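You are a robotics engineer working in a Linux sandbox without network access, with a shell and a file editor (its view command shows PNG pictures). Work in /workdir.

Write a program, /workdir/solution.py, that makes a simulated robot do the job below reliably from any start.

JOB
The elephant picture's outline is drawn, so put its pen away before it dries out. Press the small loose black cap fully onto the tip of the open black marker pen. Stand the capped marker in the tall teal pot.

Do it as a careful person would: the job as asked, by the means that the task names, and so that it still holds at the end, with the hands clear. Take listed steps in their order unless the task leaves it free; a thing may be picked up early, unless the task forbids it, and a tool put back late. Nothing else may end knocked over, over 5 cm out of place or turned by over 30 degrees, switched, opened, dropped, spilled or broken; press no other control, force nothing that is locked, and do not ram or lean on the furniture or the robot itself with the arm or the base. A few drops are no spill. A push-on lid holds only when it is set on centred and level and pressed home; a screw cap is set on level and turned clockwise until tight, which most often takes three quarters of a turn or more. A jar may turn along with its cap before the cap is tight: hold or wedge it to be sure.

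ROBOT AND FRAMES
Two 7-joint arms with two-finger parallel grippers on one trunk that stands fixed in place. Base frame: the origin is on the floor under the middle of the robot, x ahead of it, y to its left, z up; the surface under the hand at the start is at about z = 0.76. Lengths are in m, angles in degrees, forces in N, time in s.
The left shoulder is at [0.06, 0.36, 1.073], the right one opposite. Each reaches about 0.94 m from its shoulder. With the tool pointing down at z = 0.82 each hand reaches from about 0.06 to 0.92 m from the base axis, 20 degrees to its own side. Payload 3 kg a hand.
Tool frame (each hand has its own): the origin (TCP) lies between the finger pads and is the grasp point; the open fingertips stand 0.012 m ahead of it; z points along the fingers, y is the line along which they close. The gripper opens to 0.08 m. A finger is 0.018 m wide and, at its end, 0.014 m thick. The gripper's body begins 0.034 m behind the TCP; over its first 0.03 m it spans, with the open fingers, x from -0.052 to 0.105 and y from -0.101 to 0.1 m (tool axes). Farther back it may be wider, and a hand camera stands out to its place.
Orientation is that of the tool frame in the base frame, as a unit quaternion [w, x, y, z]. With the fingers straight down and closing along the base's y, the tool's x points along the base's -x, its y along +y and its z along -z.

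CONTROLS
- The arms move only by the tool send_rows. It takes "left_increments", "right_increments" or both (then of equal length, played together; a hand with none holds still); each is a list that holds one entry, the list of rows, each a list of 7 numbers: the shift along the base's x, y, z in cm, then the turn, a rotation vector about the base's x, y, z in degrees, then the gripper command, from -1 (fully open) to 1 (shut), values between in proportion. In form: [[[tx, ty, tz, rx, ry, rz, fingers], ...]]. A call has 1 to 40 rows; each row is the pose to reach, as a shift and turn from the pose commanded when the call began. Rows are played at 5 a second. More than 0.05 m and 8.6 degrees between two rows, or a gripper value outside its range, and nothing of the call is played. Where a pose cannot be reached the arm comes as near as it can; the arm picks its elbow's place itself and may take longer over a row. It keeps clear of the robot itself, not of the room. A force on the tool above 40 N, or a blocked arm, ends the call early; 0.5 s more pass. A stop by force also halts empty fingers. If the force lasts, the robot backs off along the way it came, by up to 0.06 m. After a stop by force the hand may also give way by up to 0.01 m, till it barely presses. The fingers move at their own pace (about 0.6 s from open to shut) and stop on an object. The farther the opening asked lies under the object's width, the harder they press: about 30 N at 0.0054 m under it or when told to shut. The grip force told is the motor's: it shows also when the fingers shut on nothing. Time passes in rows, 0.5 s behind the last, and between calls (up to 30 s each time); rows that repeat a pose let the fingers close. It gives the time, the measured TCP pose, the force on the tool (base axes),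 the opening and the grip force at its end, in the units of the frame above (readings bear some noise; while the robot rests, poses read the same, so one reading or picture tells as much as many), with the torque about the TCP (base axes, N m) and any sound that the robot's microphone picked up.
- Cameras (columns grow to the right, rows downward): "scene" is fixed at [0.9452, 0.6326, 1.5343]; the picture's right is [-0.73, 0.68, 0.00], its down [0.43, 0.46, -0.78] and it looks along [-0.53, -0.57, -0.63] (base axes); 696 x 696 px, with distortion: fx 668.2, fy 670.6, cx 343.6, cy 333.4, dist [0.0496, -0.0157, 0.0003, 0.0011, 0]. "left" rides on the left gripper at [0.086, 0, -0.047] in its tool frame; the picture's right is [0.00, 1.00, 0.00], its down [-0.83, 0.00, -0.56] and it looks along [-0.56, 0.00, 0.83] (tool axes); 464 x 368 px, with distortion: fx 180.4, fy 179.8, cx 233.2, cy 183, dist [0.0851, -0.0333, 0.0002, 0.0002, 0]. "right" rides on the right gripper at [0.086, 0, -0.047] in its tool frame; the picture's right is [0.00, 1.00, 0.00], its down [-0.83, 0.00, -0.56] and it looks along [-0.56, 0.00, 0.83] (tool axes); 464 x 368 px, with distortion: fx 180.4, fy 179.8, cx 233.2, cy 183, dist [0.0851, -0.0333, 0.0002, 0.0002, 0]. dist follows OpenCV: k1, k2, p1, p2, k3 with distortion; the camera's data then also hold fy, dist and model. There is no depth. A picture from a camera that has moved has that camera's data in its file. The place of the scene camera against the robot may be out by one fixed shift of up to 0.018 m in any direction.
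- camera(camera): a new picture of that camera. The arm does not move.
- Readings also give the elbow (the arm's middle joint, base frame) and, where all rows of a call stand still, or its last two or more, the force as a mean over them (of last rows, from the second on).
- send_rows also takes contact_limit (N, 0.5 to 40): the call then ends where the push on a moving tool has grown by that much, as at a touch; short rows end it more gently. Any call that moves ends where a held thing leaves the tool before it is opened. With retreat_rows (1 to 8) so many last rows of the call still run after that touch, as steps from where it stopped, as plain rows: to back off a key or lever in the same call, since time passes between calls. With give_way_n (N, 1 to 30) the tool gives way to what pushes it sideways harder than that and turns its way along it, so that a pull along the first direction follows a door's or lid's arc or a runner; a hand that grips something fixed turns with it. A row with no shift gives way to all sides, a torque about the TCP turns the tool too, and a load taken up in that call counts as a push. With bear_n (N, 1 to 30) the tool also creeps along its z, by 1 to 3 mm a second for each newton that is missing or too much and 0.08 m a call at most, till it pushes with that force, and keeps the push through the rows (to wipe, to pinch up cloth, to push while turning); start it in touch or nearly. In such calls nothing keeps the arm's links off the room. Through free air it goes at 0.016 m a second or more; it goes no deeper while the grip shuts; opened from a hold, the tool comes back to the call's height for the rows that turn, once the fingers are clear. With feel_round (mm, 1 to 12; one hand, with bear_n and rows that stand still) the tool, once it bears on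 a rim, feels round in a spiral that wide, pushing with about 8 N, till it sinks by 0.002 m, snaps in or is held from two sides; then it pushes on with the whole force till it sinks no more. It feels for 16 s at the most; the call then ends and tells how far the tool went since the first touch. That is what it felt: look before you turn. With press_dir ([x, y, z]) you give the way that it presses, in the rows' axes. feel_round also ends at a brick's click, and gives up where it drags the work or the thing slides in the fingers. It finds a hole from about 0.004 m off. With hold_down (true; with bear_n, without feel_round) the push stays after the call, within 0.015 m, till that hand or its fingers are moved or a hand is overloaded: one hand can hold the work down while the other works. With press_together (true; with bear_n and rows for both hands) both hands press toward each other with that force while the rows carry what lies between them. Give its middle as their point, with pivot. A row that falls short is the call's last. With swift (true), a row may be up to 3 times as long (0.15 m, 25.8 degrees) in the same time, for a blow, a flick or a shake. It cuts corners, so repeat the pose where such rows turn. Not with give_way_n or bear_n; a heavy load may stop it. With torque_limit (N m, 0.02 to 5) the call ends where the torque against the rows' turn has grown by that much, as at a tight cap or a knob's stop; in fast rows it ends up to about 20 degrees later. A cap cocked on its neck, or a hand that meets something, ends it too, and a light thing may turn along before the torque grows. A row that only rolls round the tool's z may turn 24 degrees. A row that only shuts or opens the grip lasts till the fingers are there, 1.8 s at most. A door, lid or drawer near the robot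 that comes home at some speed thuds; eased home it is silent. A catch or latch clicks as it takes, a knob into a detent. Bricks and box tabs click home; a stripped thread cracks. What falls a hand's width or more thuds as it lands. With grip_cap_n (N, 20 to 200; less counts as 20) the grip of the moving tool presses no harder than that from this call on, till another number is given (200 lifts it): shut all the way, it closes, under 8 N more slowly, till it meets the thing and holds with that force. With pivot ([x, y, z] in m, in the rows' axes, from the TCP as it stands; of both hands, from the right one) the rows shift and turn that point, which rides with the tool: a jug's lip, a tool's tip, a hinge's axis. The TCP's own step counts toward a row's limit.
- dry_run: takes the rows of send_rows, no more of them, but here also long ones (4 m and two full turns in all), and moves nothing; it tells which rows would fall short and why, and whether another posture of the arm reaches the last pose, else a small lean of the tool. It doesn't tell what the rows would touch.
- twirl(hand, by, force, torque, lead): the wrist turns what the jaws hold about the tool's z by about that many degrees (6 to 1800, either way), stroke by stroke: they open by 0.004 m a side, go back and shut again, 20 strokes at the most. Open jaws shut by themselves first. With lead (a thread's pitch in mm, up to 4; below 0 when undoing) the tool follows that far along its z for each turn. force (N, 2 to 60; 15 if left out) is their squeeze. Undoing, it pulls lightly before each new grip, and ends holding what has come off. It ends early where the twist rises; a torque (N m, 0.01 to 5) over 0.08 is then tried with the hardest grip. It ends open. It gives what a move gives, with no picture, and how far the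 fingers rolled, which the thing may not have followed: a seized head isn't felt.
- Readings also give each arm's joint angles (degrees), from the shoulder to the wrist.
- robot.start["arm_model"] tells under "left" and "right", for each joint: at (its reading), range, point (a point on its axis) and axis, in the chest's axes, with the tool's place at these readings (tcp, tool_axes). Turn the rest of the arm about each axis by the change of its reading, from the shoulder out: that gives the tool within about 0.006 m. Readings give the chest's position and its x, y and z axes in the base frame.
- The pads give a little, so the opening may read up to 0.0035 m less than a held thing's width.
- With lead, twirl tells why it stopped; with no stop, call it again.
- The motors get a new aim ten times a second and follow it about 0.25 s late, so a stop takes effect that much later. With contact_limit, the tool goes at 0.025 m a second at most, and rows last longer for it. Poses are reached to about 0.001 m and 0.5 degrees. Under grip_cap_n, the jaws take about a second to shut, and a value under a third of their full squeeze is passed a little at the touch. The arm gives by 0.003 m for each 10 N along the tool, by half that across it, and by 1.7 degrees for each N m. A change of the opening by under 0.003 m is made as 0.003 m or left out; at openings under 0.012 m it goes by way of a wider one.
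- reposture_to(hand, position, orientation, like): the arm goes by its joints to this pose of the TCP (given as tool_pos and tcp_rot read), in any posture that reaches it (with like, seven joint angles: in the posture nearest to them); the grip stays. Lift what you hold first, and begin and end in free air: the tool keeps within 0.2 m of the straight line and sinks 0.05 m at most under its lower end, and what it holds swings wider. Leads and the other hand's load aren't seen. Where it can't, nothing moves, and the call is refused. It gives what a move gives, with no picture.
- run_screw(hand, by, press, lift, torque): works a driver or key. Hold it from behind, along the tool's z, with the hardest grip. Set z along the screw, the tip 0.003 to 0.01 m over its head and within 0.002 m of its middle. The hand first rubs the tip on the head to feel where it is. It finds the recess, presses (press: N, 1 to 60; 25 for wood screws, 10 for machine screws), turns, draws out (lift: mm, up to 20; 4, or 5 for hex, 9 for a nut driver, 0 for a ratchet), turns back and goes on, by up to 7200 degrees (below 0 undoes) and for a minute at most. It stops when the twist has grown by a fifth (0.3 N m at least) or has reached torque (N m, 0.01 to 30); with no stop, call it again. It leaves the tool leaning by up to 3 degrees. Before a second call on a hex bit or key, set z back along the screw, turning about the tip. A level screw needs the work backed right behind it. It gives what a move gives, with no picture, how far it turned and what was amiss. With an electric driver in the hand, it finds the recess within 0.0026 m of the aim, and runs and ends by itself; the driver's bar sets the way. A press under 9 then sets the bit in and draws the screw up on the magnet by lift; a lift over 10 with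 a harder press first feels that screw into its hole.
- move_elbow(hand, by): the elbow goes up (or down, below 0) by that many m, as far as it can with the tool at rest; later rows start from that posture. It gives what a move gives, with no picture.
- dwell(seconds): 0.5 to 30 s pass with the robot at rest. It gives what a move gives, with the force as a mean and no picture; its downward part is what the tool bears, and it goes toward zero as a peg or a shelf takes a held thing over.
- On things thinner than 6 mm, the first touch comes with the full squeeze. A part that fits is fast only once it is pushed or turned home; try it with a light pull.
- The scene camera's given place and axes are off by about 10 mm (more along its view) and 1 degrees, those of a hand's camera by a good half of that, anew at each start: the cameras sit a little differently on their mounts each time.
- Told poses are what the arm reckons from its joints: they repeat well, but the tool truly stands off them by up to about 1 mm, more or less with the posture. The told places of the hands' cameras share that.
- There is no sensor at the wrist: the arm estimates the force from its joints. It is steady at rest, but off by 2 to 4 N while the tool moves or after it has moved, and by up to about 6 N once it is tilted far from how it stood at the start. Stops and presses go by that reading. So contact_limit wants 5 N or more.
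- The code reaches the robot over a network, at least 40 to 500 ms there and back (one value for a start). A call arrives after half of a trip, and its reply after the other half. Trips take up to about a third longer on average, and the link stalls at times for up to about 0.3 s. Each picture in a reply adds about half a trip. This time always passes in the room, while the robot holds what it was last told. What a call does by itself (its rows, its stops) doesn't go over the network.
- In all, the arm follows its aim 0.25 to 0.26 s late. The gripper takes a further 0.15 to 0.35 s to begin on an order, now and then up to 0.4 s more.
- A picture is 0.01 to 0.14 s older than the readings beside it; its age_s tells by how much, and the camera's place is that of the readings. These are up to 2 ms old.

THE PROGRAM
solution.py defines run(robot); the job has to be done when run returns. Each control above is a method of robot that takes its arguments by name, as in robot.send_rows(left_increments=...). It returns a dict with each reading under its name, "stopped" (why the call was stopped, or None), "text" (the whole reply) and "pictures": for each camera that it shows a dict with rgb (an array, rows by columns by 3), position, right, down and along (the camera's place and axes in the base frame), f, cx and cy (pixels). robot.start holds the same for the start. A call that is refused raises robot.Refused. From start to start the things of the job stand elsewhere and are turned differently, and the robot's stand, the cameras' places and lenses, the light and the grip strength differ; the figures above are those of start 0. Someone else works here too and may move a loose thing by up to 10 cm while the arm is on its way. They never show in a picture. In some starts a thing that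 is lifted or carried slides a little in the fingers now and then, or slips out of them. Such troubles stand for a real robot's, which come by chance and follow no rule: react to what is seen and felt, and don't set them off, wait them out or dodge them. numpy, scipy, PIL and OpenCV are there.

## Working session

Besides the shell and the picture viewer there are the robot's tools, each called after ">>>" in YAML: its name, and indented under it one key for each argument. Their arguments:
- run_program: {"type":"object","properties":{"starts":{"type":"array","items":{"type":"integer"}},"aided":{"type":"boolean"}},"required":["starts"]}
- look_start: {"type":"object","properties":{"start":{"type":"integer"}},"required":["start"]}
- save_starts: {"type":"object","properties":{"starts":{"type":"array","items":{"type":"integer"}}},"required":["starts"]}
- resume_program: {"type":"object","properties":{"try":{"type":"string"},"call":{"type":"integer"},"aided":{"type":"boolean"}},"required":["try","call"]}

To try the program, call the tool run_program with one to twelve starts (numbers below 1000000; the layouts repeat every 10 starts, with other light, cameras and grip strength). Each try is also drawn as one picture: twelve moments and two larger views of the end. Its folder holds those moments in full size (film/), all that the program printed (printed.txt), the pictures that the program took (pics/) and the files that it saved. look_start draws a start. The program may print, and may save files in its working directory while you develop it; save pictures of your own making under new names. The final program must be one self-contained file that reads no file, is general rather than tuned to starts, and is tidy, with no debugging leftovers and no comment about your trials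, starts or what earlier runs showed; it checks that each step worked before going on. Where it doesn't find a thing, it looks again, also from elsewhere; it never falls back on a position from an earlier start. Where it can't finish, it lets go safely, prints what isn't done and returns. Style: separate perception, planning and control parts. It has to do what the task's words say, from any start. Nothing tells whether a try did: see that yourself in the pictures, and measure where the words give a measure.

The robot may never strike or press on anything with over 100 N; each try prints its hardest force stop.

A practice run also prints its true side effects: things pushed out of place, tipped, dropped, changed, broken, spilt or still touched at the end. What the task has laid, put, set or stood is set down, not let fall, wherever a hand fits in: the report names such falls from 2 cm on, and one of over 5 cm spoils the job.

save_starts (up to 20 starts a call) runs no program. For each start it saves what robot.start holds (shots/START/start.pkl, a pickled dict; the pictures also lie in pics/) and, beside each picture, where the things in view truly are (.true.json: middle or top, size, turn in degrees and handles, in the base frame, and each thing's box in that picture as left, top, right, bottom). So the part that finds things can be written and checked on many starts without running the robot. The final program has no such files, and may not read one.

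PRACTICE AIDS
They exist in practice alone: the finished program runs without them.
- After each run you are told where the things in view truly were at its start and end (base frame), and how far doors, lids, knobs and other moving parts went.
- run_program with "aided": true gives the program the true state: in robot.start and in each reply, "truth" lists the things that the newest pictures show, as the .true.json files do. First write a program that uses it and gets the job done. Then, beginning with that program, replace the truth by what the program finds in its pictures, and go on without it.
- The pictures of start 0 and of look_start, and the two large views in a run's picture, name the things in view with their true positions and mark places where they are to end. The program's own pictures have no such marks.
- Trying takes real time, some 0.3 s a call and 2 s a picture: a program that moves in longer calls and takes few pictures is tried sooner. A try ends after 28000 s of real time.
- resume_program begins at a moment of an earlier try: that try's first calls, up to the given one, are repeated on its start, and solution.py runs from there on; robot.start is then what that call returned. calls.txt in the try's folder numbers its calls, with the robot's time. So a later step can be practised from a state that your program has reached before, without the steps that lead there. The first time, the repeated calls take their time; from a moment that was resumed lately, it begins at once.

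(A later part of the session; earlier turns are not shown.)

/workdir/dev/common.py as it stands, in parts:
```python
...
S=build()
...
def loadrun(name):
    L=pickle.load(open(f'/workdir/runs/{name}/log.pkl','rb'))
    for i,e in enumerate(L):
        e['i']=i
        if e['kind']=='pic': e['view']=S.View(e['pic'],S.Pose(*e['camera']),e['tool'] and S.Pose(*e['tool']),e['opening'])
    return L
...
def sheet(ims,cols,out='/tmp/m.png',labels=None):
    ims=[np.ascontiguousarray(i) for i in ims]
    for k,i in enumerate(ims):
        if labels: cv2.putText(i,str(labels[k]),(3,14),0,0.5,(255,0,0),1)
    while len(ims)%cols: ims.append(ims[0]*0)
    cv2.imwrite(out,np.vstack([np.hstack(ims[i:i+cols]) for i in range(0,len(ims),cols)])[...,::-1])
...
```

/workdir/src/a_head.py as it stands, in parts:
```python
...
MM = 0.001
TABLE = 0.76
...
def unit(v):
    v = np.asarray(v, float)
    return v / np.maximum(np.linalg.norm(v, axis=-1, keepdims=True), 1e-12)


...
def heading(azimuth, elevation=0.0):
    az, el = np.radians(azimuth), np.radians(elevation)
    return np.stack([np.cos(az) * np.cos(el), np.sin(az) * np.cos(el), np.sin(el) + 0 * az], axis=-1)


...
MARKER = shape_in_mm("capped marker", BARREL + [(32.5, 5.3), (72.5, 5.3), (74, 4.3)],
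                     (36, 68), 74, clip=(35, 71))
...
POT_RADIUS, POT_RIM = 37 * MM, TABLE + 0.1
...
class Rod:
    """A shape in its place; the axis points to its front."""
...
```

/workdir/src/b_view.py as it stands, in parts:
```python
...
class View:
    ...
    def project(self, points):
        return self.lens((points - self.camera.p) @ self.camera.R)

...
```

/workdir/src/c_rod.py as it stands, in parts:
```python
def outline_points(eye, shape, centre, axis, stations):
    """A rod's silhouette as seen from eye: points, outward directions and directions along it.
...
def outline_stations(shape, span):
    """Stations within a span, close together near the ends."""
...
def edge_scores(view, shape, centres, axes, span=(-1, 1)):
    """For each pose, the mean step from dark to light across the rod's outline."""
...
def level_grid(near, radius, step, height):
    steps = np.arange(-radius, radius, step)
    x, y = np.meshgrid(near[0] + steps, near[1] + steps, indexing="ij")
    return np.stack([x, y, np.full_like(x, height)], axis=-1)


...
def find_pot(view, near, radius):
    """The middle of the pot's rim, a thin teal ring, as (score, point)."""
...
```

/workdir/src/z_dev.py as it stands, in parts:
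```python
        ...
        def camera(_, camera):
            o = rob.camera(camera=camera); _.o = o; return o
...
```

```bash
cd /workdir; cat src/z_fault.py; cat dev/common.py; cat dev/t29.py; sed -n 55,150p src/c_rod.py; ls runs/014_start912003 runs/014_start912003/pics | head -80
```

```text
# ---- fault injection (development only): start = 900000 + 1000 * fault + n
_START = int(os.getcwd().split('start')[-1]); _F = _START // 1000 - 900 if _START >= 900000 else 0
_done = set()
def _once(k):
    if k in _done: return False
    _done.add(k); _p('   FAULT', k); return True
def _drop(job, hand):
    b = job.body; h = b.held[hand]; b.held[hand] = None
    b.fingers(hand, 0.03); b.fingers(hand, 0); b.held[hand] = h; b._check_loads()
def _after(name, fn):
    f = getattr(Job, name)
    def g(self, *a, **k):
        r = f(self, *a, **k); r2 = fn(self, r); return r if r2 is None else r2
    setattr(Job, name, g)
def _holds(job, hand, shape): return job.body.held[hand] and job.body.held[hand].shape is shape and ready_to_join(hand, job.body.held[hand])
if _F == 1: _after('pick', lambda j, r: _drop(j, 'left') if _holds(j, 'left', CAP) and _once('cap@lift') else None)
if _F == 2: _after('meet', lambda j, r: _drop(j, 'left') if _once('cap@meet') else None)
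if _F == 3: _after('pick', lambda j, r: _drop(j, 'right') if _holds(j, 'right', PEN) and _once('pen@lift') else None)
if _F == 4: _after('meet', lambda j, r: _drop(j, 'right') if _once('pen@meet') else None)
if _F == 5: _after('measure_marker', lambda j, r: _drop(j, 'left') if _once('marker@carry') else None)
if _F == 6: _after('locate_pot', lambda j, r: _drop(j, 'left') if _once('marker@pot') else None)
if _F == 7:
    _rng = np.random.default_rng(_START)
    def _off(): return heading(_rng.uniform(0, 360)) * _rng.uniform(0.04, 0.1)
    def _f(j, r):
        if _once('moved ' + r.shape.name):
            r = Rod(r.shape, r.centre + _off(), r.axis); j.leads[r.shape] = [r.centre]; return r
    _after('find', _f)
    def _g(j, r):
        if _once('moved pot'): j.pot = j.pot + _off()
    _after('locate_pot', _g)
if _F == 8:
    def _f(j, r):
        if _once('slide'):
            h = j.body.held['right']; j.body.held['right'] = h.moved(Pose(np.array([0.003, 0, 0]), turn([0, 4, 0])))
    _after('gauge', _f)
if _F == 9:
    def _f(j, r): _once('give up'); raise GiveUp('test')
    _after('measure_marker', _f)
if _F == 10:
    def _f(j, r):
        if _holds(j, 'left', CAP) and _once('mouth up'): j.body.held['left'] = j.body.held['left'].reversed()
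    _after('pick', _f)
if _F in (11, 12):
    # put the cap (11) or the marker (12) down beside the pot, from the side that the hand fits
    def _f(j, r):
        b = j.body
        if not (b.held['left'] and _once('beside pot')): return
        _rng = np.random.default_rng(_START); d = heading(_rng.uniform(-150, 30))
        pose = tool_down(at_height(j.pot + d * (0.058 if _F == 11 else 0.075), 0.895 if _F == 11 else 0.92), -outward('left', j.pot))
        j.make_room('left'); b.travel('left', Pose(pose.p, turn(18 * np.cross(UP, d) + 10 * d) @ pose.R)); _drop(j, 'left')
    _after('pick' if _F == 11 else 'measure_marker', _f)
import sys,pickle,importlib,numpy as np,cv2,glob,time
sys.path.insert(0,'/workdir')
def build(parts=None):
    src=''.join(open(f).read() for f in sorted(glob.glob('/workdir/src/[a-y]_*.py')))
    import types
    m=types.ModuleType('S'); sys.modules['S']=m; exec(compile(src,'S','exec'),m.__dict__); return m
S=build()
from scipy.spatial.transform import Rotation as Rot
np.set_printoptions(precision=2,suppress=True,linewidth=200)
def toolpose(r,h):
    q=r[h+'_tcp_rot']; return S.Pose(np.array(r[h+'_tool_pos']),Rot.from_quat([*q[1:],q[0]]).as_matrix())
def load005(s,ncal=None):
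    L=pickle.load(open(f'/workdir/runs/005_start{s}/log.pkl','rb')); st=pickle.load(open(f'/workdir/shots/{s}/start.pkl','rb'))
    cams={}
    for h in S.HANDS:
        c=cams[h]=S.HandCamera(st['pictures'][h],toolpose(st,h))
        V=[c.view(st['pictures'][h],st[h+'_opening'])]+[c.view(e['pic'],e['read'][h+'_opening']) for e in L if e['cam']==h and e['tag'] in (ncal or('survey','penhover','caphover'))]
        c.q=c.calibrate(V); c.first=V[0]
    for e in L:
        h=e['cam']; e['view']=cams[h].view(e['pic'],e['read'][h+'_opening']) if h!='scene' else S.View(e['pic'],S.told_pose(e['pic']))
    return L,cams,st
def trod(e,name,shape=None):
    c=[t for t in e['truth'] or [] if t['name']==name and (name!='marker cap' or t['centre'][1]<0.3 or t['centre'][2]>0.8) and (name!='marker pen' or t['centre'][1]<0.3 or t['centre'][2]>0.8)]
    return c[0] if c else None
SH={'pen':S.PEN,'cap':S.CAP,'capped marker':S.MARKER}
def loadrun(name):
    L=pickle.load(open(f'/workdir/runs/{name}/log.pkl','rb'))
    for i,e in enumerate(L):
        e['i']=i
        if e['kind']=='pic': e['view']=S.View(e['pic'],S.Pose(*e['camera']),e['tool'] and S.Pose(*e['tool']),e['opening'])
    return L
def tr(e,name): return [(t['centre'],t['yaw'],t['tilt']) for t in e['truth'] or [] if t['name']==name and not (name=='marker cap' and t['tilt']==90 and any(u['name'].endswith(' marker pen') and abs(np.linalg.norm(np.array(u['centre'])-t['centre'])-0.053)<0.003 for u in e['truth']))]
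def sheet(ims,cols,out='/tmp/m.png',labels=None):
    ims=[np.ascontiguousarray(i) for i in ims]
    for k,i in enumerate(ims):
        if labels: cv2.putText(i,str(labels[k]),(3,14),0,0.5,(255,0,0),1)
    while len(ims)%cols: ims.append(ims[0]*0)
    cv2.imwrite(out,np.vstack([np.hstack(ims[i:i+cols]) for i in range(0,len(ims),cols)])[...,::-1])
def strip(e,T,half=100,w=14,step=0.25):
    v=e['view']; ac=S.unit(np.cross(T.axis,T.centre-v.camera.p))
    s=np.arange(-half,half,step)*1e-3; o=np.arange(-w,w,step)*1e-3
    px=v.project(T.point(s)[None]+o[:,None,None]*ac).astype(np.float32)
    return cv2.remap(e['pic']['rgb'],px[...,0],px[...,1],cv2.INTER_CUBIC)
def loadds():
    D=pickle.load(open('/workdir/dev/ds.pkl','rb'))
    for e in D: e['view']=S.View(e['pic'],S.Pose(*e['camera']),S.Pose(*e['tool']),e['opening'])
    return D
def truerod(e,shape):
    t=e['T'].get('marker pen' if shape is S.PEN else 'marker cap')
    if not t or t[0][2]>0.79: return None
    return S.Rod(shape,np.array(t[0]),S.heading(t[1]+90) if t[2]>45 else -S.UP)
from common import *
for d in sorted(glob.glob('../runs/00[89]*')+glob.glob('../runs/011*')):
    L=loadrun(d.split('/')[-1])
    for e in L:
        if e['kind']=='pic' and 'check_marker' in e['who']:
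            v=e['view']; sc,p=S.find_pot(v,v.tool.p,0.15); t=time.time()
            print(d[-6:],[round(S.in_pot_score(v,p+np.array(o)*1e-3),2) for o in ((0,0,0),(2,0,0),(0,2,0),(-2,-2,0))],round(time.time()-t,1))
L=loadrun('011_start905004')
for i in range(19,27):
    e=L[i]; v=e['view']
    print(i,e['who'][-3:],[(round(q,2),(r.centre*1000).round(),r.axis.round(2)) for q,r in S.find_rods(v,S.MARKER,np.array([0.6,0]),0.18)])
print(S.confirm_rod([L[19]['view'],L[20]['view']],S.find_rods(L[20]['view'],S.MARKER,np.array([0.6,0]),0.18)))
        self.seen = wanted & view.shows(points, margin=3)
        self.found = self.seen & (height > 8)

    def _points(self, rod, bulges):
        points, outward, along = outline_points(self.view.camera.p, rod.shape, rod.centre,
                                                rod.axis, self.stations)
        return points + (self.on_clip @ bulges)[:, None] * outward, outward, along

    def misfit(self, rod, bulges):
        pixels = self.view.project(self._points(rod, bulges)[0])
        return ((pixels - self.edges) * self.normals).sum(axis=1)


def clip_line(views, rod, widenings):
    """The line across the rod on which a clip explains how much wider each view shows it."""
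    lines = heading(np.arange(0, 180, 5)) @ frame(rod.axis, TOOL_X + 0.1 * TOOL_Y + UP).T
    across = np.array([unit(np.cross(rod.axis, rod.centre - view.camera.p)) for view in views])
    expected = np.maximum(6.9 * abs(lines @ across.T) - 4.1, 0)
    weights = np.exp(-((expected - widenings / MM) ** 2).sum(axis=1) / 0.5) + 1e-12
    return np.linalg.eigh((lines.T * weights) @ lines)[1][:, -1]


def fit_rod(views, guess, prior, reaches=(5, 3, 2), span=(-1, 1)):
    """Fit a rod's pose to its edges.  prior(rod) gives further residuals, in deviations.

    Returns the rod and, for each view, the share of its outline that lies on an edge.
    """
    tilts = frame(guess.axis, np.eye(3)[np.argmin(abs(guess.axis))])[:, :2]
    has_clip = guess.shape is not PEN

    def unpack(x):
        rod = Rod(guess.shape, guess.centre + x[:3] * MM, unit(guess.axis + tilts @ np.radians(x[3:5])))
        return rod, x[5:].reshape(-1, 2) * MM if has_clip else np.zeros((len(views), 2))

    def residuals(x):
        rod, bulges = unpack(x)
        errors = [soften(o.misfit(rod, b), 0.15 * reach + 0.3)[o.found]
                  for o, b in zip(outlines, bulges)]
        return np.concatenate(errors + [prior(rod), x[:5] / 30, x[5:] / 5])

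    count = 2 * len(views) * has_clip
    x = np.r_[np.zeros(5), np.full(count, 0.5)]
    bounds = (np.r_[np.full(5, -np.inf), np.zeros(count)],
              np.r_[np.full(5, np.inf), np.full(count, CLIP_HEIGHT / MM)])
    for reach in reaches:
        rod, bulges = unpack(x)
        outlines = [Outline(view, rod, b, reach, span) for view, b in zip(views, bulges)]
        x = least_squares(residuals, x, bounds=bounds, max_nfev=20, ftol=1e-4).x
    rod, bulges = unpack(x)
    if has_clip:
        rod.clip = clip_line(views, rod, bulges.sum(axis=1))
    return rod, [np.sum(o.found & (abs(o.misfit(rod, b)) < 1.3)) / max(o.seen.sum(), 12)
                 for o, b in zip(outlines, bulges)]


def edge_scores(view, shape, centres, axes, span=(-1, 1)):
    """For each pose, the mean step from dark to light across the rod's outline."""
    stations = outline_stations(shape, span)[::2]
    points, outward, _ = outline_points(view.camera.p, shape, centres, axes, stations)
    pixels = view.project(points)
    normals = view.project(points + MM * outward) - pixels
    normals = unit(normals) * np.maximum(np.linalg.norm(normals, axis=-1, keepdims=True), 1.3)
    step = sample(view.log_light, pixels + normals) - sample(view.log_light, pixels - normals)
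    ends = [span[0] <= shape.stations[i] <= span[1] for i in (0, -1)]
    weights = np.r_[np.ones(2 * len(stations)), np.repeat(ends, 5)]
    return (np.clip(step, -0.2, 0.7) * view.shows(points)) @ weights / weights.sum()


def settle_on_table(view, rod):
    """The pose near a rod's at which its outline follows the view's edges best."""
    along = unit(at_height(rod.centre - view.camera.p, 0)) if rod.upright else rod.axis
    across = np.cross(UP, along)
    for scale in (1.0, 0.4):
        turns = [0] if rod.upright else range(-3, 4)
        grid = np.array(list(product(range(-4, 5), range(-4, 5), turns))) * scale
        centres = rod.centre + (2.5 * grid[:, :1] * along + 1.2 * grid[:, 1:2] * across) * MM
        axes = unit(rod.axis + grid[:, 2:] * across * 1.2 * MM / rod.shape.front)
        best = np.argmax(edge_scores(view, rod.shape, centres, axes))
        rod = Rod(rod.shape, centres[best], axes[best])
    return rod


def mouth_lead(view, cap):
    """Above 0 if the cap's front is its mouth, going by whether the end in view is a dark hole."""
    to_eye = view.camera.p - cap.centre
    facing = np.sign(cap.axis @ to_eye)
    place = Pose(cap.centre, frame(facing * cap.axis, to_eye))
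    disc = np.array([(x, y, 0) for x, y in product(range(-3, 4), repeat=2) if np.hypot(x, y) < 3.2])
    face = min(np.percentile(view.read(view.light, place.apply(disc * MM + z * TOOL_Z)), 25)
               for z in CAP.front + np.array([-MM, 0, MM]))
    wall = (max(CAP.radii) * heading(np.arange(-40, 41, 10))[:, None]
            + np.outer(np.arange(10, 18) * MM, TOOL_Z))
    body = np.percentile(view.read(view.light, place.apply(wall)), 30)
    return float(facing * np.log(0.56 * (body + 3) / (face + 3)))


runs/014_start912003:
calls.txt
dev.txt
film
film.png
log.pkl
pics
printed.txt
solution.py

runs/014_start912003/pics:
000_left.json
000_left.png
000_right.json
000_right.png
000_scene.json
000_scene.png
002_left.json
002_left.png
003_right.json
003_right.png
004_scene.json
004_scene.png
009_right.json
009_right.png
013_right.json
013_right.png
016_right.json
016_right.png
034_right.json
034_right.png
038_right.json
038_right.png
042_right.json
042_right.png
053_left.json
053_left.png
059_left.json
059_left.png
063_left.json
063_left.png
066_left.json
066_left.png
078_left.json
078_left.png
079_right.json
079_right.png
103_left.json
103_left.png
110_left.json
110_left.png
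112_left.json
112_left.png
```

```bash
cd /workdir; cat runs/014_start911001/dev.txt; cat runs/014_start911001/printed.txt; echo; cat runs/014_start911006/dev.txt | sed -n 1,80p
```

```text
/workdir/runs/014_start911001
[0.0] > survey
[1.9] < survey (([0.5, 0.3, 0.9]), {'pen': ([[ 745.4, -130.2,764.9]]), 'cap': ([[566.2, -89. , 780.9], [705. , 456.7, 765.3]]), 'capped marker': ([], dtype=float64)}, [([ 6.4, -2.4,2. ]), ([-5.3,2.3, 13.8])])
[1.9] > inspect pen [ 745.4 -130.2  764.9]
[15.7] < inspect pen [ 744.2 -129.9  764.9] ax [-55.2  15.2   0.1]
[15.7] > hover
[19.9] < hover ('right', 'pen [ 744.4 -129.9  765.1] ax [-55.2  15.3   0.1]', 'yaw', 165)
[19.9] > pick right
   call 26.7 ['right'] dict_keys(['contact_limit']) stopped in row 7 (right hand): the force on the tool changed by as much as was asked; the  [] [array([ 740.5, -128.6,  772.7])]
[31.2] < pick [('pen [-4.3 -0.   8.9] ax [57.3 -0.  -0.2]', 0.0095)]
   call 39.1 ['right'] dict_keys(['contact_limit']) stopped in row 7 (right hand): the force on the tool changed by as much as was asked; the  [] [array([716.6, -42.3, 773.6])]
[42.7] > inspect pen [720.  -40.  764.8]
[47.3] < inspect pen [720.4 -40.4 765.1] ax [-51.7 -24.7   0.2]
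[47.3] > hover
[51.6] < hover ('right', 'pen [719.6 -40.9 765.3] ax [-51.6 -25.    0.3]', 'yaw', -154)
[51.6] > pick right
   call 57.9 ['right'] dict_keys(['contact_limit']) stopped in row 5 (right hand): the force on the tool changed by as much as was asked; the  [] [array([739.1, -31.5, 773.1])]
[62.2] < pick [('pen [21.8  0.   8.9] ax [57.3 -0.  -0.5]', 0.0095)]
[62.2] > inspect cap [566.2 -89.  780.9]
[77.0] < inspect cap [569.2 -90.  779.6] ax [  0.2  -0.1 -57.3]
[77.0] > hover
[83.1] < hover ('left', 'cap [569.4 -89.4 780.6] ax [ -0.1   0.  -57.3]', 'yaw', 60)
[83.1] > pick left
[92.0] < pick [('cap [0.5 0.  8.7] ax [-0.1 -0.  57.3]', 0.0113), ('pen [21.8  0.   8.9] ax [57.3 -0.  -0.5]', 0.0095)]
   FAULT beside pot
   NOTE the cap slipped out of the fingers
[101.7] > inspect cap [525.5 284.9 887. ]
[108.6] < inspect cap [512.6 268.7 763.5] ax [56.6  8.8 -0.1]
[108.6] > carry_pot [682. 320. 860.]
   call 129.8 ['left'] dict_keys(['contact_limit']) stopped in row 5 (left hand): the force on the tool changed by as much as was asked; the c [] [array([682.5, 283.8, 856.8])]
[133.3] < carry_pot [684.5 319.8 860. ]
[133.3] > inspect cap [512.6 268.7 763.5]
[139.3] < inspect cap [512.8 268.5 762.9] ax [56.6  8.7 -0.1]
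[139.3] > hover
[156.4] < hover ('left', 'cap [513.7 269.2 764.6] ax [-56.7  -7.9   0.1]', 'yaw', -172)
[156.4] > pick left
   call 163.3 ['left'] dict_keys(['contact_limit']) stopped in row 7 (left hand): the force on the tool changed by as much as was asked; the c [] [array([521.8, 271. , 772. ])]
[168.0] < pick [('cap [ 8.1 -0.   8.4] ax [57.3 -0.  -0.3]', 0.012), ('pen [21.8  0.   8.9] ax [57.3 -0.  -0.5]', 0.0095)]
[168.0] > carry_pot [502. 400. 860.]
   call 176.0 ['left'] dict_keys(['contact_limit']) stopped in row 7 (left hand): the force on the tool changed by as much as was asked; the c [] [array([487.7, 197.3, 772.8])]
[205.3] < carry_pot [500.  400.1 860. ]
[205.3] > inspect cap [480.  200.  765.3]
[215.0] < inspect cap [479.4 200.3 763.5] ax [ 53.6 -20.2  -0.1]
[215.0] > hover
[234.3] < hover ('left', 'cap [480.3 200.6 764.6] ax [-53.5  20.4   0.1]', 'yaw', 159)
[234.3] > pick left
   call 240.9 ['left'] dict_keys(['contact_limit']) stopped in row 7 (left hand): the force on the tool changed by as much as was asked; the c [] [array([489.2, 196.9, 771.9])]
[245.4] < pick [('cap [9.8 0.  8.5] ax [57.3 -0.  -0. ]', 0.012), ('pen [21.8  0.   8.9] ax [57.3 -0.  -0.5]', 0.0095)]
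[245.4] > meet
[255.1] > gauge
   fit_held pen [21.8  0.   8.9] ax [57.3 -0.  -0.5] -> pen [21.1  0.7 11.2] ax [57.3 -0.8 -0.8] 0.75
   fit_held cap [9.8 0.  8.5] ax [57.3 -0.  -0. ] -> cap [10.6  0.7  6.8] ax [57.3  0.4 -0.7] 0.83
[260.7] < gauge ['cap [10.6  0.7  6.8] ax [57.3  0.4 -0.7]', 'pen [21.1  0.7 11.2] ax [57.3 -0.8 -0.8]']
[260.7] > slide_on
   call 265.2 ['left'] dict_keys(['contact_limit']) stopped in row 12 (left hand): the force on the tool changed by as much as was asked; the  [] [array([577.8, -40. , 966. ])]
   call 275.5 ['left'] dict_keys(['bear_n', 'feel_round', 'press_dir']) stopped in row 10 (left hand): it sank and bears again, or is held from two sides; the com [] [array([586.3, -49.8, 953.1])]
[275.5] < slide_on None depth 33.5 F 2.5 -0.3 grip 22.3 22.3
[275.5] > press
   push 5.5 -1.4
   push 8.8 -5.7
   push 10.0 -6.9
   call 279.0 ['left'] dict_keys([])  ['heard: snap'] [array([588.4, -51.9, 950.3])]
[279.0] < press None depth 34.6 F 10.0 -6.9 grip 21.9 22.3
[279.0] > relax
[280.4] < relax None depth 34.6 F -1.8 2.0 grip 22.3 22.2
[284.5] > hand_over
[284.5] > meet
   fit_held capped marker [21.1  0.7 11.2] ax [57.3 -0.8 -0.8] -> capped marker [21.3  0.3 10.8] ax [57.3 -0.1 -0.6] 0.74
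[304.9] > pass_on
[309.6] > stand_in_pot
[309.6] > measure_marker
   fit_held capped marker [ 0.  0. 62.] ax [ -0.   -0.  -57.3] -> capped marker [ 2.2  0.4 57.4] ax [ -0.7   0.3 -57.3] 1.0
[317.8] < measure_marker capped marker [ 2.3  0.4 62. ] ax [ -0.7   0.3 -57.3]
[317.8] > locate_pot
[322.4] < locate_pot [500.  402.1 860. ]
   call 333.2 ['left'] dict_keys(['contact_limit']) stopped in row 15 (left hand): the force on the tool changed by as much as was asked; the  [] [array([501.4, 400.6, 893.6])]
[338.0] > check_marker
   in_pot 0.55
   in_pot 0.53
   in_pot 0.35
   in_pot 0.76
[349.7] < check_marker True
Trying again: the cap slipped out of the fingers.
Done: the capped marker stands in the teal pot.

/workdir/runs/014_start911006
[0.0] > survey
[1.7] < survey (([0.4, 0.1, 0.9]), {'pen': ([[ 690.9, -125.3,764.4]]), 'cap': ([[ 520.2,-87.7,780.8], [ 673.1,463. ,765.1], [ 734.5, -141.8,765.2], [ 445. , 81. ,780.9]]), 'capped marker': ([], dtype=float64)}, [([-3.9, -1.4, -0.9]), ([1.2, 3. , 1.2])])
[1.7] > inspect pen [ 690.9 -125.3  764.4]
[18.7] < inspect pen [ 693.4 -129.2  765. ] ax [-55.3  15.1   0.1]
[18.7] > hover
[23.0] < hover ('right', 'pen [ 694.  -129.3  764.7] ax [-55.3  15.2   0.1]', 'yaw', 165)
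[23.0] > pick right
   call 29.8 ['right'] dict_keys(['contact_limit']) stopped in row 7 (right hand): the force on the tool changed by as much as was asked; the  [] [array([ 690.2, -128.1,  772.6])]
[34.4] < pick [('pen [-4.2 -0.   9.1] ax [57.3 -0.   0.1]', 0.0094)]
   call 42.2 ['right'] dict_keys(['contact_limit']) stopped in row 6 (right hand): the force on the tool changed by as much as was asked; the  [] [array([636.9, -42. , 773.6])]
[45.8] > inspect pen [640.  -40.  764.8]
[50.7] < inspect pen [640.5 -39.8 764.9] ax [-50.2 -27.6   0.2]
[50.7] > hover
[54.8] < hover ('right', 'pen [640.1 -39.6 765.1] ax [-50.1 -27.8   0.2]', 'yaw', -151)
[54.8] > pick right
   call 61.7 ['right'] dict_keys(['contact_limit']) stopped in row 7 (right hand): the force on the tool changed by as much as was asked; the  [] [array([659.4, -29.2, 772.7])]
[66.4] < pick [('pen [22.  -0.   8.5] ax [57.3 -0.  -0.3]', 0.0094)]
[66.4] > inspect cap [520.2 -87.7 780.8]
[81.9] < inspect cap [520.1 -89.1 779.7] ax [  0.3   0.  -57.3]
[81.9] > hover
[89.5] < hover ('left', 'cap [520.2 -88.6 781. ] ax [ -0.    0.  -57.3]', 'yaw', 60)
[89.5] > pick left
[98.9] < pick [('cap [-0.3 -0.   8.6] ax [-0.3 -0.  57.3]', 0.0114), ('pen [22.  -0.   8.5] ax [57.3 -0.  -0.3]', 0.0094)]
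   FAULT beside pot
   call 106.2 ['left'] dict_keys([])  ['heard: thud'] [array([376.1,  55.7, 895.8])]
   NOTE the cap slipped out of the fingers
[108.2] > inspect cap [379.3  55.8 887.8]
[115.3] < inspect cap [368.3  51.7 764.1] ax [57.   6.2  0. ]
[115.3] > carry_pot [500. 168. 860.]
   call 121.2 ['left'] dict_keys(['contact_limit']) stopped in row 6 (left hand): the force on the tool changed by as much as was asked; the c [] [array([439.9, 119.6, 872.5])]
[121.2] ! carry_pot: the fingers met the pot's rim
   NOTE the fingers met the pot's rim
[121.2] > inspect cap [368.3  51.7 764.1]
[128.7] < inspect cap [368.5  51.5 763.6] ax [57.  6. -0.]
[128.7] > carry_pot [502. 168. 860.]
[131.9] ! carry_pot: the pot is no longer where it was
   NOTE the pot is no longer where it was
[131.9] > carry_pot [422.  88. 860.]
[149.9] < carry_pot [422.4  89.2 860. ]
[149.9] > inspect cap [368.5  51.5 763.6]
[156.0] < inspect cap [368.5  51.5 763.8] ax [57.   6.2 -0. ]
[156.0] > carry_pot [500.4 171.2 860. ]
[177.7] < carry_pot [499.2 174.8 860. ]
[177.7] > inspect cap [368.5  51.5 763.8]
[183.9] < inspect cap [368.3  51.4 763.9] ax [57.   5.9 -0. ]
[183.9] > hover
[191.4] < hover ('left', 'cap [368.6  51.2 764.5] ax [57.  6.  0.]', 'yaw', 6)
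[191.4] > pick left
   call 197.9 ['left'] dict_keys(['contact_limit']) stopped in row 6 (left hand): the force on the tool changed by as much as was asked; the c [] [array([359.9,  48.9, 772.5])]
[203.1] < pick [('cap [ 9.5 -0.   8.9] ax [57.3 -0.  -0.1]', 0.0106), ('pen [22.  -0.   8.5] ax [57.3 -0.  -0.3]', 0.0094)]
[203.1] > carry_pot [420.4  91.2 860. ]
   call 214.3 ['left'] dict_keys(['contact_limit']) stopped in row 8 (left hand): the force on the tool changed by as much as was asked; the c [] [array([587.4, -45.4, 773.1])]
[239.5] < carry_pot [418.7  91.6 860. ]
[239.5] > inspect cap [580.  -40.  765.3]
[249.2] < inspect cap [578.2 -39.3 764. ] ax [ 45.2 -35.3  -0.1]
[249.2] > hover
[269.3] < hover ('left', 'cap [578.6 -39.9 765. ] ax [-45.1  35.3   0.1]', 'yaw', 142)
[269.3] > pick left
   call 275.9 ['left'] dict_keys(['contact_limit']) stopped in row 6 (left hand): the force on the tool changed by as much as was asked; the c [] [array([585.5, -44.8, 772.6])]
[280.6] < pick [('cap [ 8.7 -0.   8.9] ax [57.3 -0.  -0.2]', 0.0105), ('pen [22.  -0.   8.5] ax [57.3 -0.  -0.3]', 0.0094)]
[280.6] > meet
[290.5] > gauge
   fit_held pen [22.  -0.   8.5] ax [57.3 -0.  -0.3] -> pen [22.3  0.1  8.7] ax [57.3 -0.4 -0.3] 0.88
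   fit_held cap [ 8.7 -0.   8.9] ax [57.3 -0.  -0.2] -> cap [ 8.4 -0.1  8.6] ax [57.3 -0.2  0.1] 1.0
[296.2] < gauge ['cap [ 8.4 -0.1  8.6] ax [57.3 -0.2  0.1]', 'pen [22.3  0.1  8.7] ax [57.3 -0.4 -0.3]']
[296.2] > slide_on
   call 300.8 ['left'] dict_keys(['contact_limit']) stopped in row 12 (left hand): the force on the tool changed by as much as was asked; the  [] [array([619.9,  50.3, 966.4])]
   call 313.9 ['left'] dict_keys(['bear_n', 'feel_round', 'press_dir']) stopped in row 10 (left hand): it sank and bears again, or is held from two sides; the com [] [array([630.4,  39.7, 953.3])]
[313.9] < slide_on None depth 33.3 F 1.0 -1.4 grip 27.1 26.5
[313.9] > press
   push 4.6 -5.6
   push 6.1 -8.2
   push 9.8 -11.9
   push 14.1 -14.8
   push 15.3 -14.7
   call 320.1 ['left'] dict_keys([])  ['heard: snap'] [array([633.5,  36.3, 949.2])]
[320.1] < press None depth 33.9 F 15.3 -14.7 grip 27.1 27.0
[320.1] > relax
[321.7] < relax None depth 34.1 F 1.2 -2.6 grip 26.7 26.7
```

```bash
cd /workdir/dev; cat > t30.py <<'E'
from common import *
for run in ('014_start911001','014_start911006'):
  L=loadrun(run); print(run)
  for e in L:
    if e['kind']=='pic':
        v=e['view']
        pot=[t['centre'] for t in e['truth'] or [] if 'teal' in t['name']]
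        print(e['i'],e['t'],e['cam'],e['who'][-3:],pot)
E
python t30.py | head -90; cat ../runs/014_start902019/dev.txt | grep -n -B3 -A6 "rim"
```

```text
014_start911001
0 1.9 left ['do', 'survey', 'look'] []
1 1.9 right ['do', 'survey', 'look'] []
2 1.9 scene ['run', 'do', 'survey'] []
3 15.7 right ['inspect', 'look_out', 'look'] []
4 19.9 right ['fetch', 'hover', 'look'] []
5 23.9 right ['fetch', 'pick', 'look'] []
6 47.3 right ['inspect', 'look_out', 'look'] []
7 51.6 right ['fetch', 'hover', 'look'] []
8 55.6 right ['fetch', 'pick', 'look'] []
9 71.3 left ['inspect', 'look_out', 'look'] []
10 77.0 left ['inspect', 'look_out', 'look'] []
11 83.1 left ['fetch', 'hover', 'look'] []
12 87.3 left ['fetch', 'pick', 'look'] []
13 105.1 left ['inspect', 'look_out', 'look'] []
14 108.6 left ['inspect', 'look_out', 'look'] []
15 112.0 left ['carry_pot', 'check_pot', 'look'] []
16 133.3 left ['carry_pot', 'check_pot', 'look'] []
17 135.9 left ['inspect', 'look_out', 'look'] []
18 139.3 left ['inspect', 'look_out', 'look'] []
19 147.6 left ['fetch', 'hover', 'look'] []
20 156.4 left ['fetch', 'hover', 'look'] []
21 160.6 left ['fetch', 'pick', 'look'] []
22 168.0 left ['next_step', 'fetch', 'pick'] []
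23 183.1 left ['carry_pot', 'check_pot', 'look'] []
24 205.3 left ['carry_pot', 'check_pot', 'look'] []
25 209.2 left ['inspect', 'look_out', 'look'] []
26 215.0 left ['inspect', 'look_out', 'look'] []
27 225.3 left ['fetch', 'hover', 'look'] []
28 234.3 left ['fetch', 'hover', 'look'] []
29 238.3 left ['fetch', 'pick', 'look'] []
30 245.4 left ['next_step', 'fetch', 'pick'] []
31 258.5 left ['next_step', 'join', 'gauge'] []
32 258.5 right ['next_step', 'join', 'gauge'] []
35 298.9 left ['do', 'next_step', 'hand_over'] []
36 298.9 right ['do', 'next_step', 'hand_over'] []
38 317.8 left ['next_step', 'stand_in_pot', 'measure_marker'] []
40 322.4 left ['stand_in_pot', 'locate_pot', 'look'] []
41 324.2 left ['stand_in_pot', 'check_pot', 'look'] []
42 329.0 left ['stand_in_pot', 'check_pot', 'look'] []
43 339.1 left ['check_marker', 'look_out', 'look'] []
44 342.9 left ['check_marker', 'look_out', 'look'] []
45 345.8 left ['check_marker', 'look_out', 'look'] []
46 349.7 left ['check_marker', 'look_out', 'look'] []
014_start911006
0 1.7 left ['do', 'survey', 'look'] []
1 1.7 right ['do', 'survey', 'look'] []
2 1.7 scene ['run', 'do', 'survey'] []
3 18.7 right ['inspect', 'look_out', 'look'] []
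4 23.0 right ['fetch', 'hover', 'look'] []
5 27.1 right ['fetch', 'pick', 'look'] []
6 50.7 right ['inspect', 'look_out', 'look'] []
7 54.8 right ['fetch', 'hover', 'look'] []
8 59.0 right ['fetch', 'pick', 'look'] []
9 76.2 left ['inspect', 'look_out', 'look'] []
10 81.9 left ['inspect', 'look_out', 'look'] []
11 89.5 left ['fetch', 'hover', 'look'] []
12 93.9 left ['fetch', 'pick', 'look'] []
13 111.8 left ['inspect', 'look_out', 'look'] []
14 115.3 left ['inspect', 'look_out', 'look'] []
15 117.7 left ['carry_pot', 'check_pot', 'look'] []
16 125.2 left ['inspect', 'look_out', 'look'] []
17 128.7 left ['inspect', 'look_out', 'look'] []
18 131.9 left ['carry_pot', 'check_pot', 'look'] []
19 133.6 left ['carry_pot', 'check_pot', 'look'] []
20 149.9 left ['carry_pot', 'check_pot', 'look'] []
21 152.5 left ['inspect', 'look_out', 'look'] []
22 156.0 left ['inspect', 'look_out', 'look'] []
23 159.3 left ['carry_pot', 'check_pot', 'look'] []
24 177.7 left ['carry_pot', 'check_pot', 'look'] []
25 180.4 left ['inspect', 'look_out', 'look'] []
26 183.9 left ['inspect', 'look_out', 'look'] []
27 191.4 left ['fetch', 'hover', 'look'] []
28 195.5 left ['fetch', 'pick', 'look'] []
29 203.1 left ['next_step', 'fetch', 'pick'] []
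30 221.5 left ['carry_pot', 'check_pot', 'look'] []
31 239.5 left ['carry_pot', 'check_pot', 'look'] []
32 243.2 left ['inspect', 'look_out', 'look'] []
33 249.2 left ['inspect', 'look_out', 'look'] []
34 259.7 left ['fetch', 'hover', 'look'] []
35 269.3 left ['fetch', 'hover', 'look'] []
36 273.4 left ['fetch', 'pick', 'look'] []
37 280.6 left ['next_step', 'fetch', 'pick'] []
38 293.9 left ['next_step', 'join', 'gauge'] []
39 293.9 right ['next_step', 'join', 'gauge'] []
42 341.6 left ['do', 'next_step', 'hand_over'] []
43 341.6 right ['do', 'next_step', 'hand_over'] []
45 361.9 left ['next_step', 'stand_in_pot', 'measure_marker'] []
47 365.2 left ['stand_in_pot', 'locate_pot', 'look'] []
48 367.2 left ['stand_in_pot', 'check_pot', 'look'] []
40-[184.9] > carry_pot [498.  34. 860.]
41-   call 195.8 ['right'] dict_keys(['contact_limit']) stopped in row 5 (right hand): the force on the tool changed by as much as was asked; the  [] [array([ 542.3, -359.9,  773.9])]
42-   call 207.2 ['right'] dict_keys(['contact_limit']) stopped in row 6 (right hand): the force on the tool changed by as much as was asked; the  [] [array([575.8, -56.2, 872.6])]
43:[207.2] ! carry_pot: the fingers met the pot's rim
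44:   NOTE the fingers met the pot's rim
45-[207.2] > carry_pot [498.  34. 860.]
46-[209.4] ! carry_pot: the pot is no longer where it was
47-   NOTE the pot is no longer where it was
48-[209.4] > carry_pot [498.  34. 860.]
49-[229.3] < carry_pot [498.4  31.6 860. ]
50-[229.3] > inspect pen [ 520.  -360.   764.8]
```

```bash
cd /workdir/dev; cat > t31.py <<'E'
from common import *
L=loadrun('014_start912003')
E=[e for e in L if e['kind']=='pic' and 'check_marker' in e['who']]
for e in E:
    print(e['i'],[(t['name'],t['centre'],t['tilt']) for t in e['truth'] if 'marker' in t['name'] or 'teal' in t['name']])
sheet([cv2.resize(e['pic']['rgb'],None,fx=2,fy=2,interpolation=cv2.INTER_CUBIC) for e in E],2)
E
python t31.py
```

```text
19 [('marker pen', [0.614, 0.254, 0.77], 90), ('marker cap', [0.667, 0.255, 0.771], 90), ('marker cap', [0.642, 0.434, 0.766], 90), ('marker cap', [0.632, 0.46, 0.766], 90), ('blue marker pen', [0.695, 0.43, 0.766], 90)]
20 [('marker pen', [0.614, 0.254, 0.77], 90), ('marker cap', [0.667, 0.255, 0.771], 90), ('marker cap', [0.642, 0.434, 0.766], 90), ('marker cap', [0.632, 0.46, 0.766], 90)]
```

View /tmp/m.png

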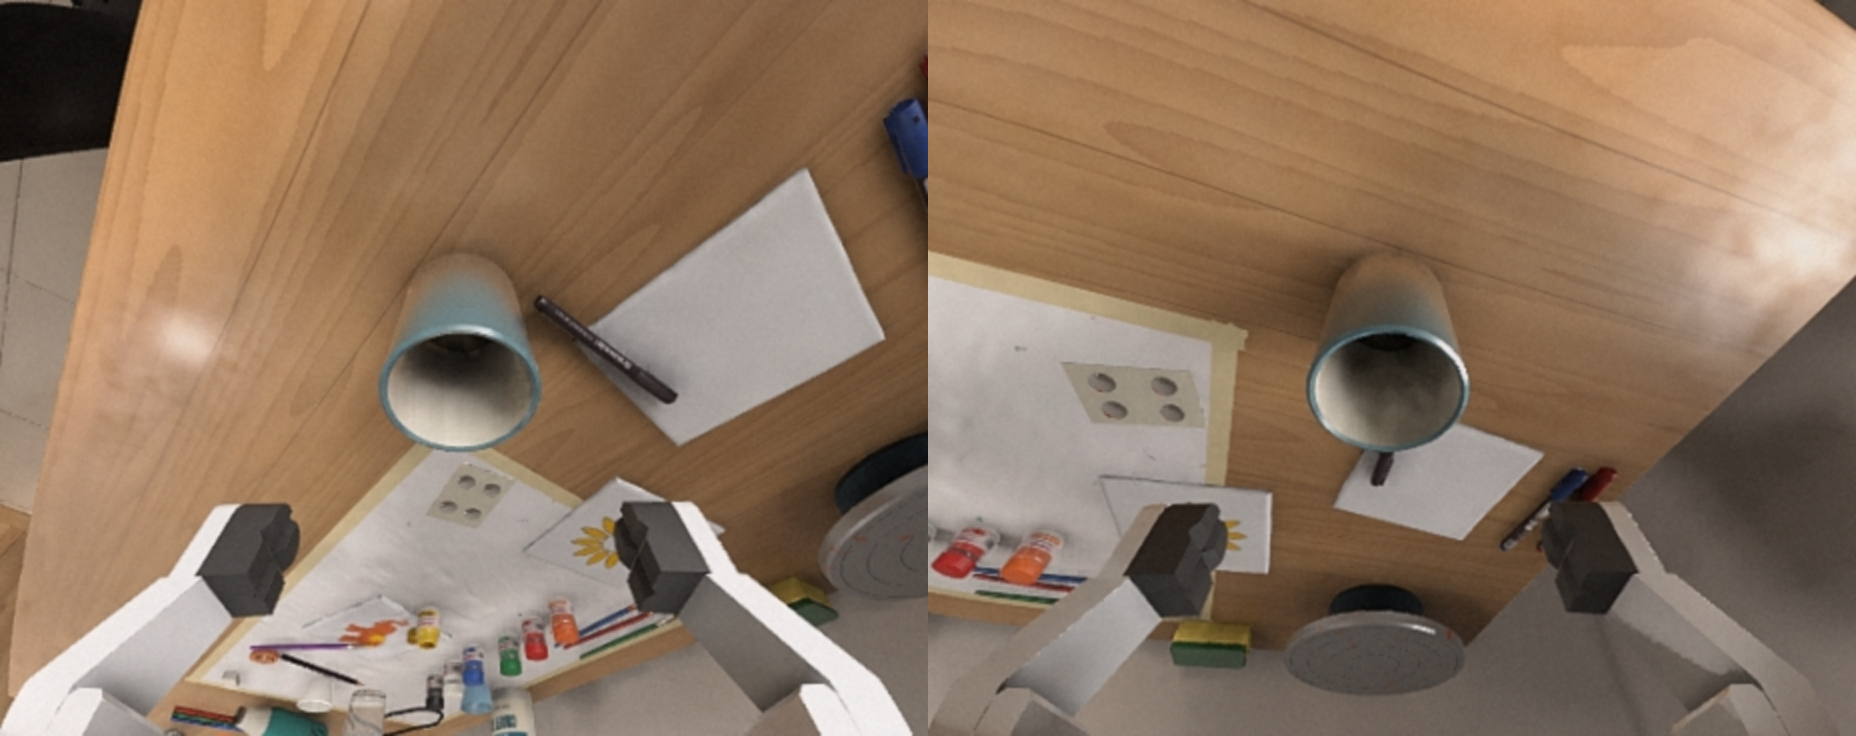

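```bash
cd /workdir/dev; cat > t31.py <<'E'
from common import *
from S import *
L=loadrun('014_start912003')
E=[e for e in L if e['kind']=='pic' and 'check_marker' in e['who']]
ims=[]
pot=np.array([0.514,0.216,0.86])
for e in E:
    view=e['view']; sc,p=find_pot(view,pot,0.15); print(sc,p); pot=p
    feet = level_grid(pot, 0.028, 7 * MM, TABLE + 4 * MM).reshape(-1, 3)
    rims = np.concatenate([pot + heading(np.arange(0, 360, 2)) * (POT_RADIUS - inset * MM) for inset in (4, 7, 10)])
    best=(0,)
    for foot in feet[np.linalg.norm((feet - pot)[:, :2], axis=1) < 0.03]:
        axes = unit(rims - foot)
        inside, above = (edge_scores(view, MARKER, foot - MARKER.stations[0] * axes, axes, span) for span in ((0, 26 * MM), (40 * MM, 1)))
        k=np.argmax(np.minimum(inside,above))
        if min(inside[k],above[k])>best[0]: best=(min(inside[k],above[k]),inside[k],above[k],foot,axes[k])
    print(best)
    r=Rod(MARKER,best[3]-MARKER.stations[0]*best[4],best[4])
    im=cv2.resize(e['pic']['rgb'],None,fx=2,fy=2,interpolation=cv2.INTER_CUBIC)
    pts,_,_=outline_points(view.camera.p,MARKER,r.centre,r.axis,outline_stations(MARKER,(-1,1)))
    for q in view.project(pts): cv2.circle(im,tuple((q*2+0.5).astype(int)),1,(255,0,0),-1)
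    ims.append(im)
sheet(ims,2)
E
python t31.py
```

```text
0.8684985637664795 [0.51 0.22 0.86]
(np.float64(0.5517395346061044), np.float64(0.6944160504000527), np.float64(0.5517395346061044), array([0.53, 0.2 , 0.76]), array([-0.3 ,  0.35,  0.89]))
0.8809547424316406 [0.51 0.22 0.86]
(np.float64(0.5763290265332097), np.float64(0.5979915346418109), np.float64(0.5763290265332097), array([0.54, 0.22, 0.76]), array([-0.45, -0.1 ,  0.89]))
```

View /tmp/m.png

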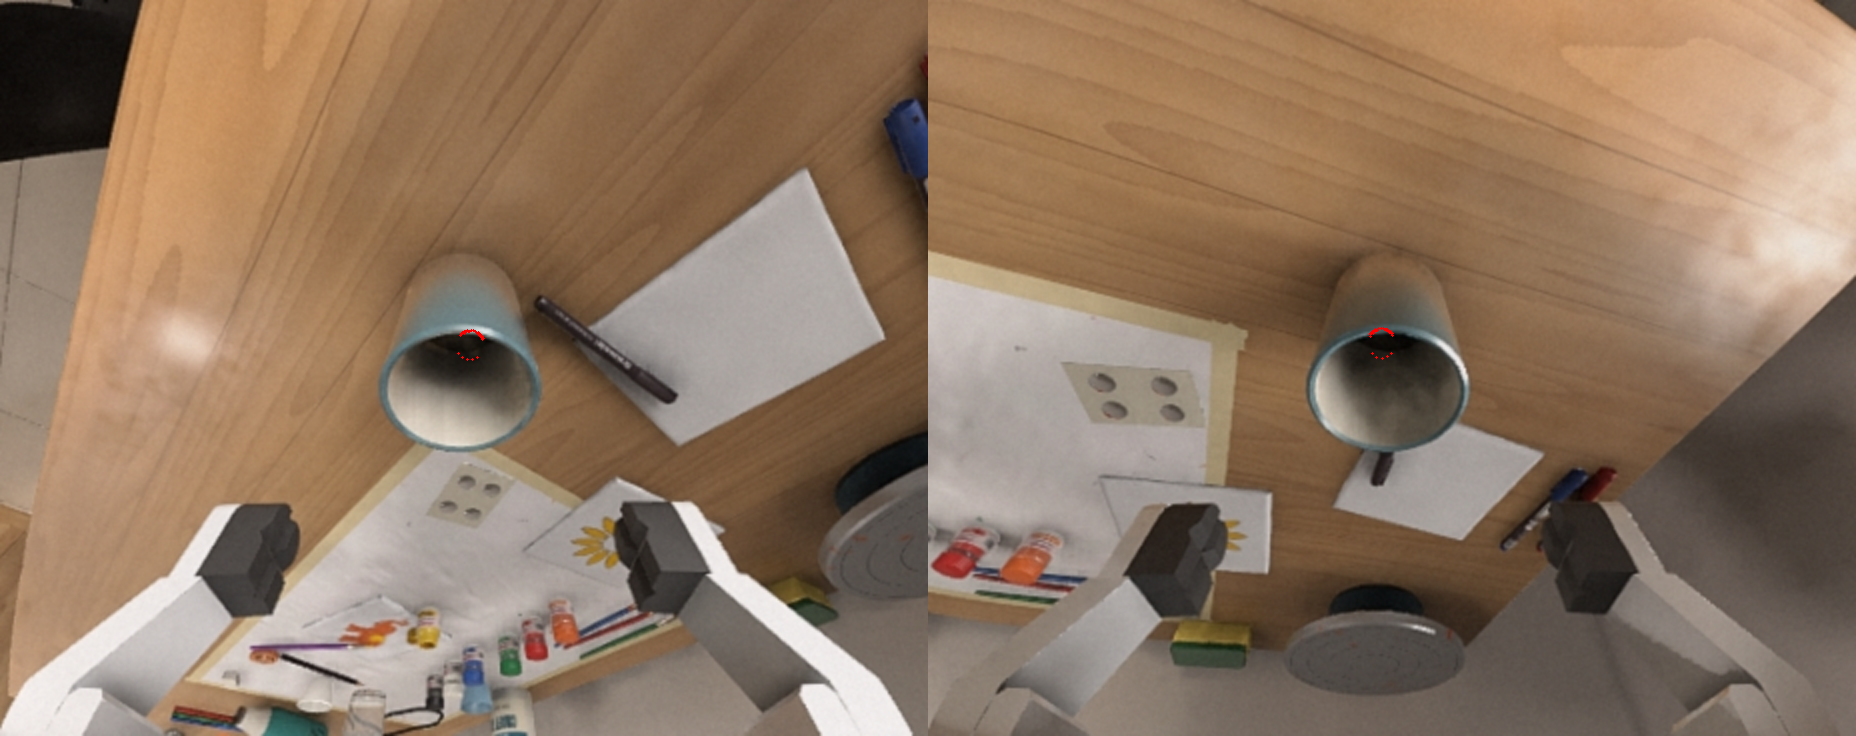

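```bash
cd /workdir/dev; cat > t32.py <<'E'
from common import *
L=loadrun('014_start911001')
E=[e for e in L if e['kind']=='pic' and 'check_marker' in e['who']]
E+= [L[i] for i in (0,12,13,15)]
sheet([cv2.resize(e['pic']['rgb'],None,fx=1,fy=1,interpolation=cv2.INTER_CUBIC) for e in E],4,labels=[e['i'] for e in E])
for i in (0,12,13,15): print(i,S.find_pot(L[i]['view'],*S.WHOLE_TABLE))
E
python t32.py
```

```text
0 (0.5302067995071411, array([0.52, 0.34, 0.86]))
12 (0.0, array([-0.05, -0.65,  0.86]))
13 (0.830096423625946, array([0.5 , 0.4 , 0.86]))
15 (0.7607643604278564, array([0.5 , 0.4 , 0.86]))
```

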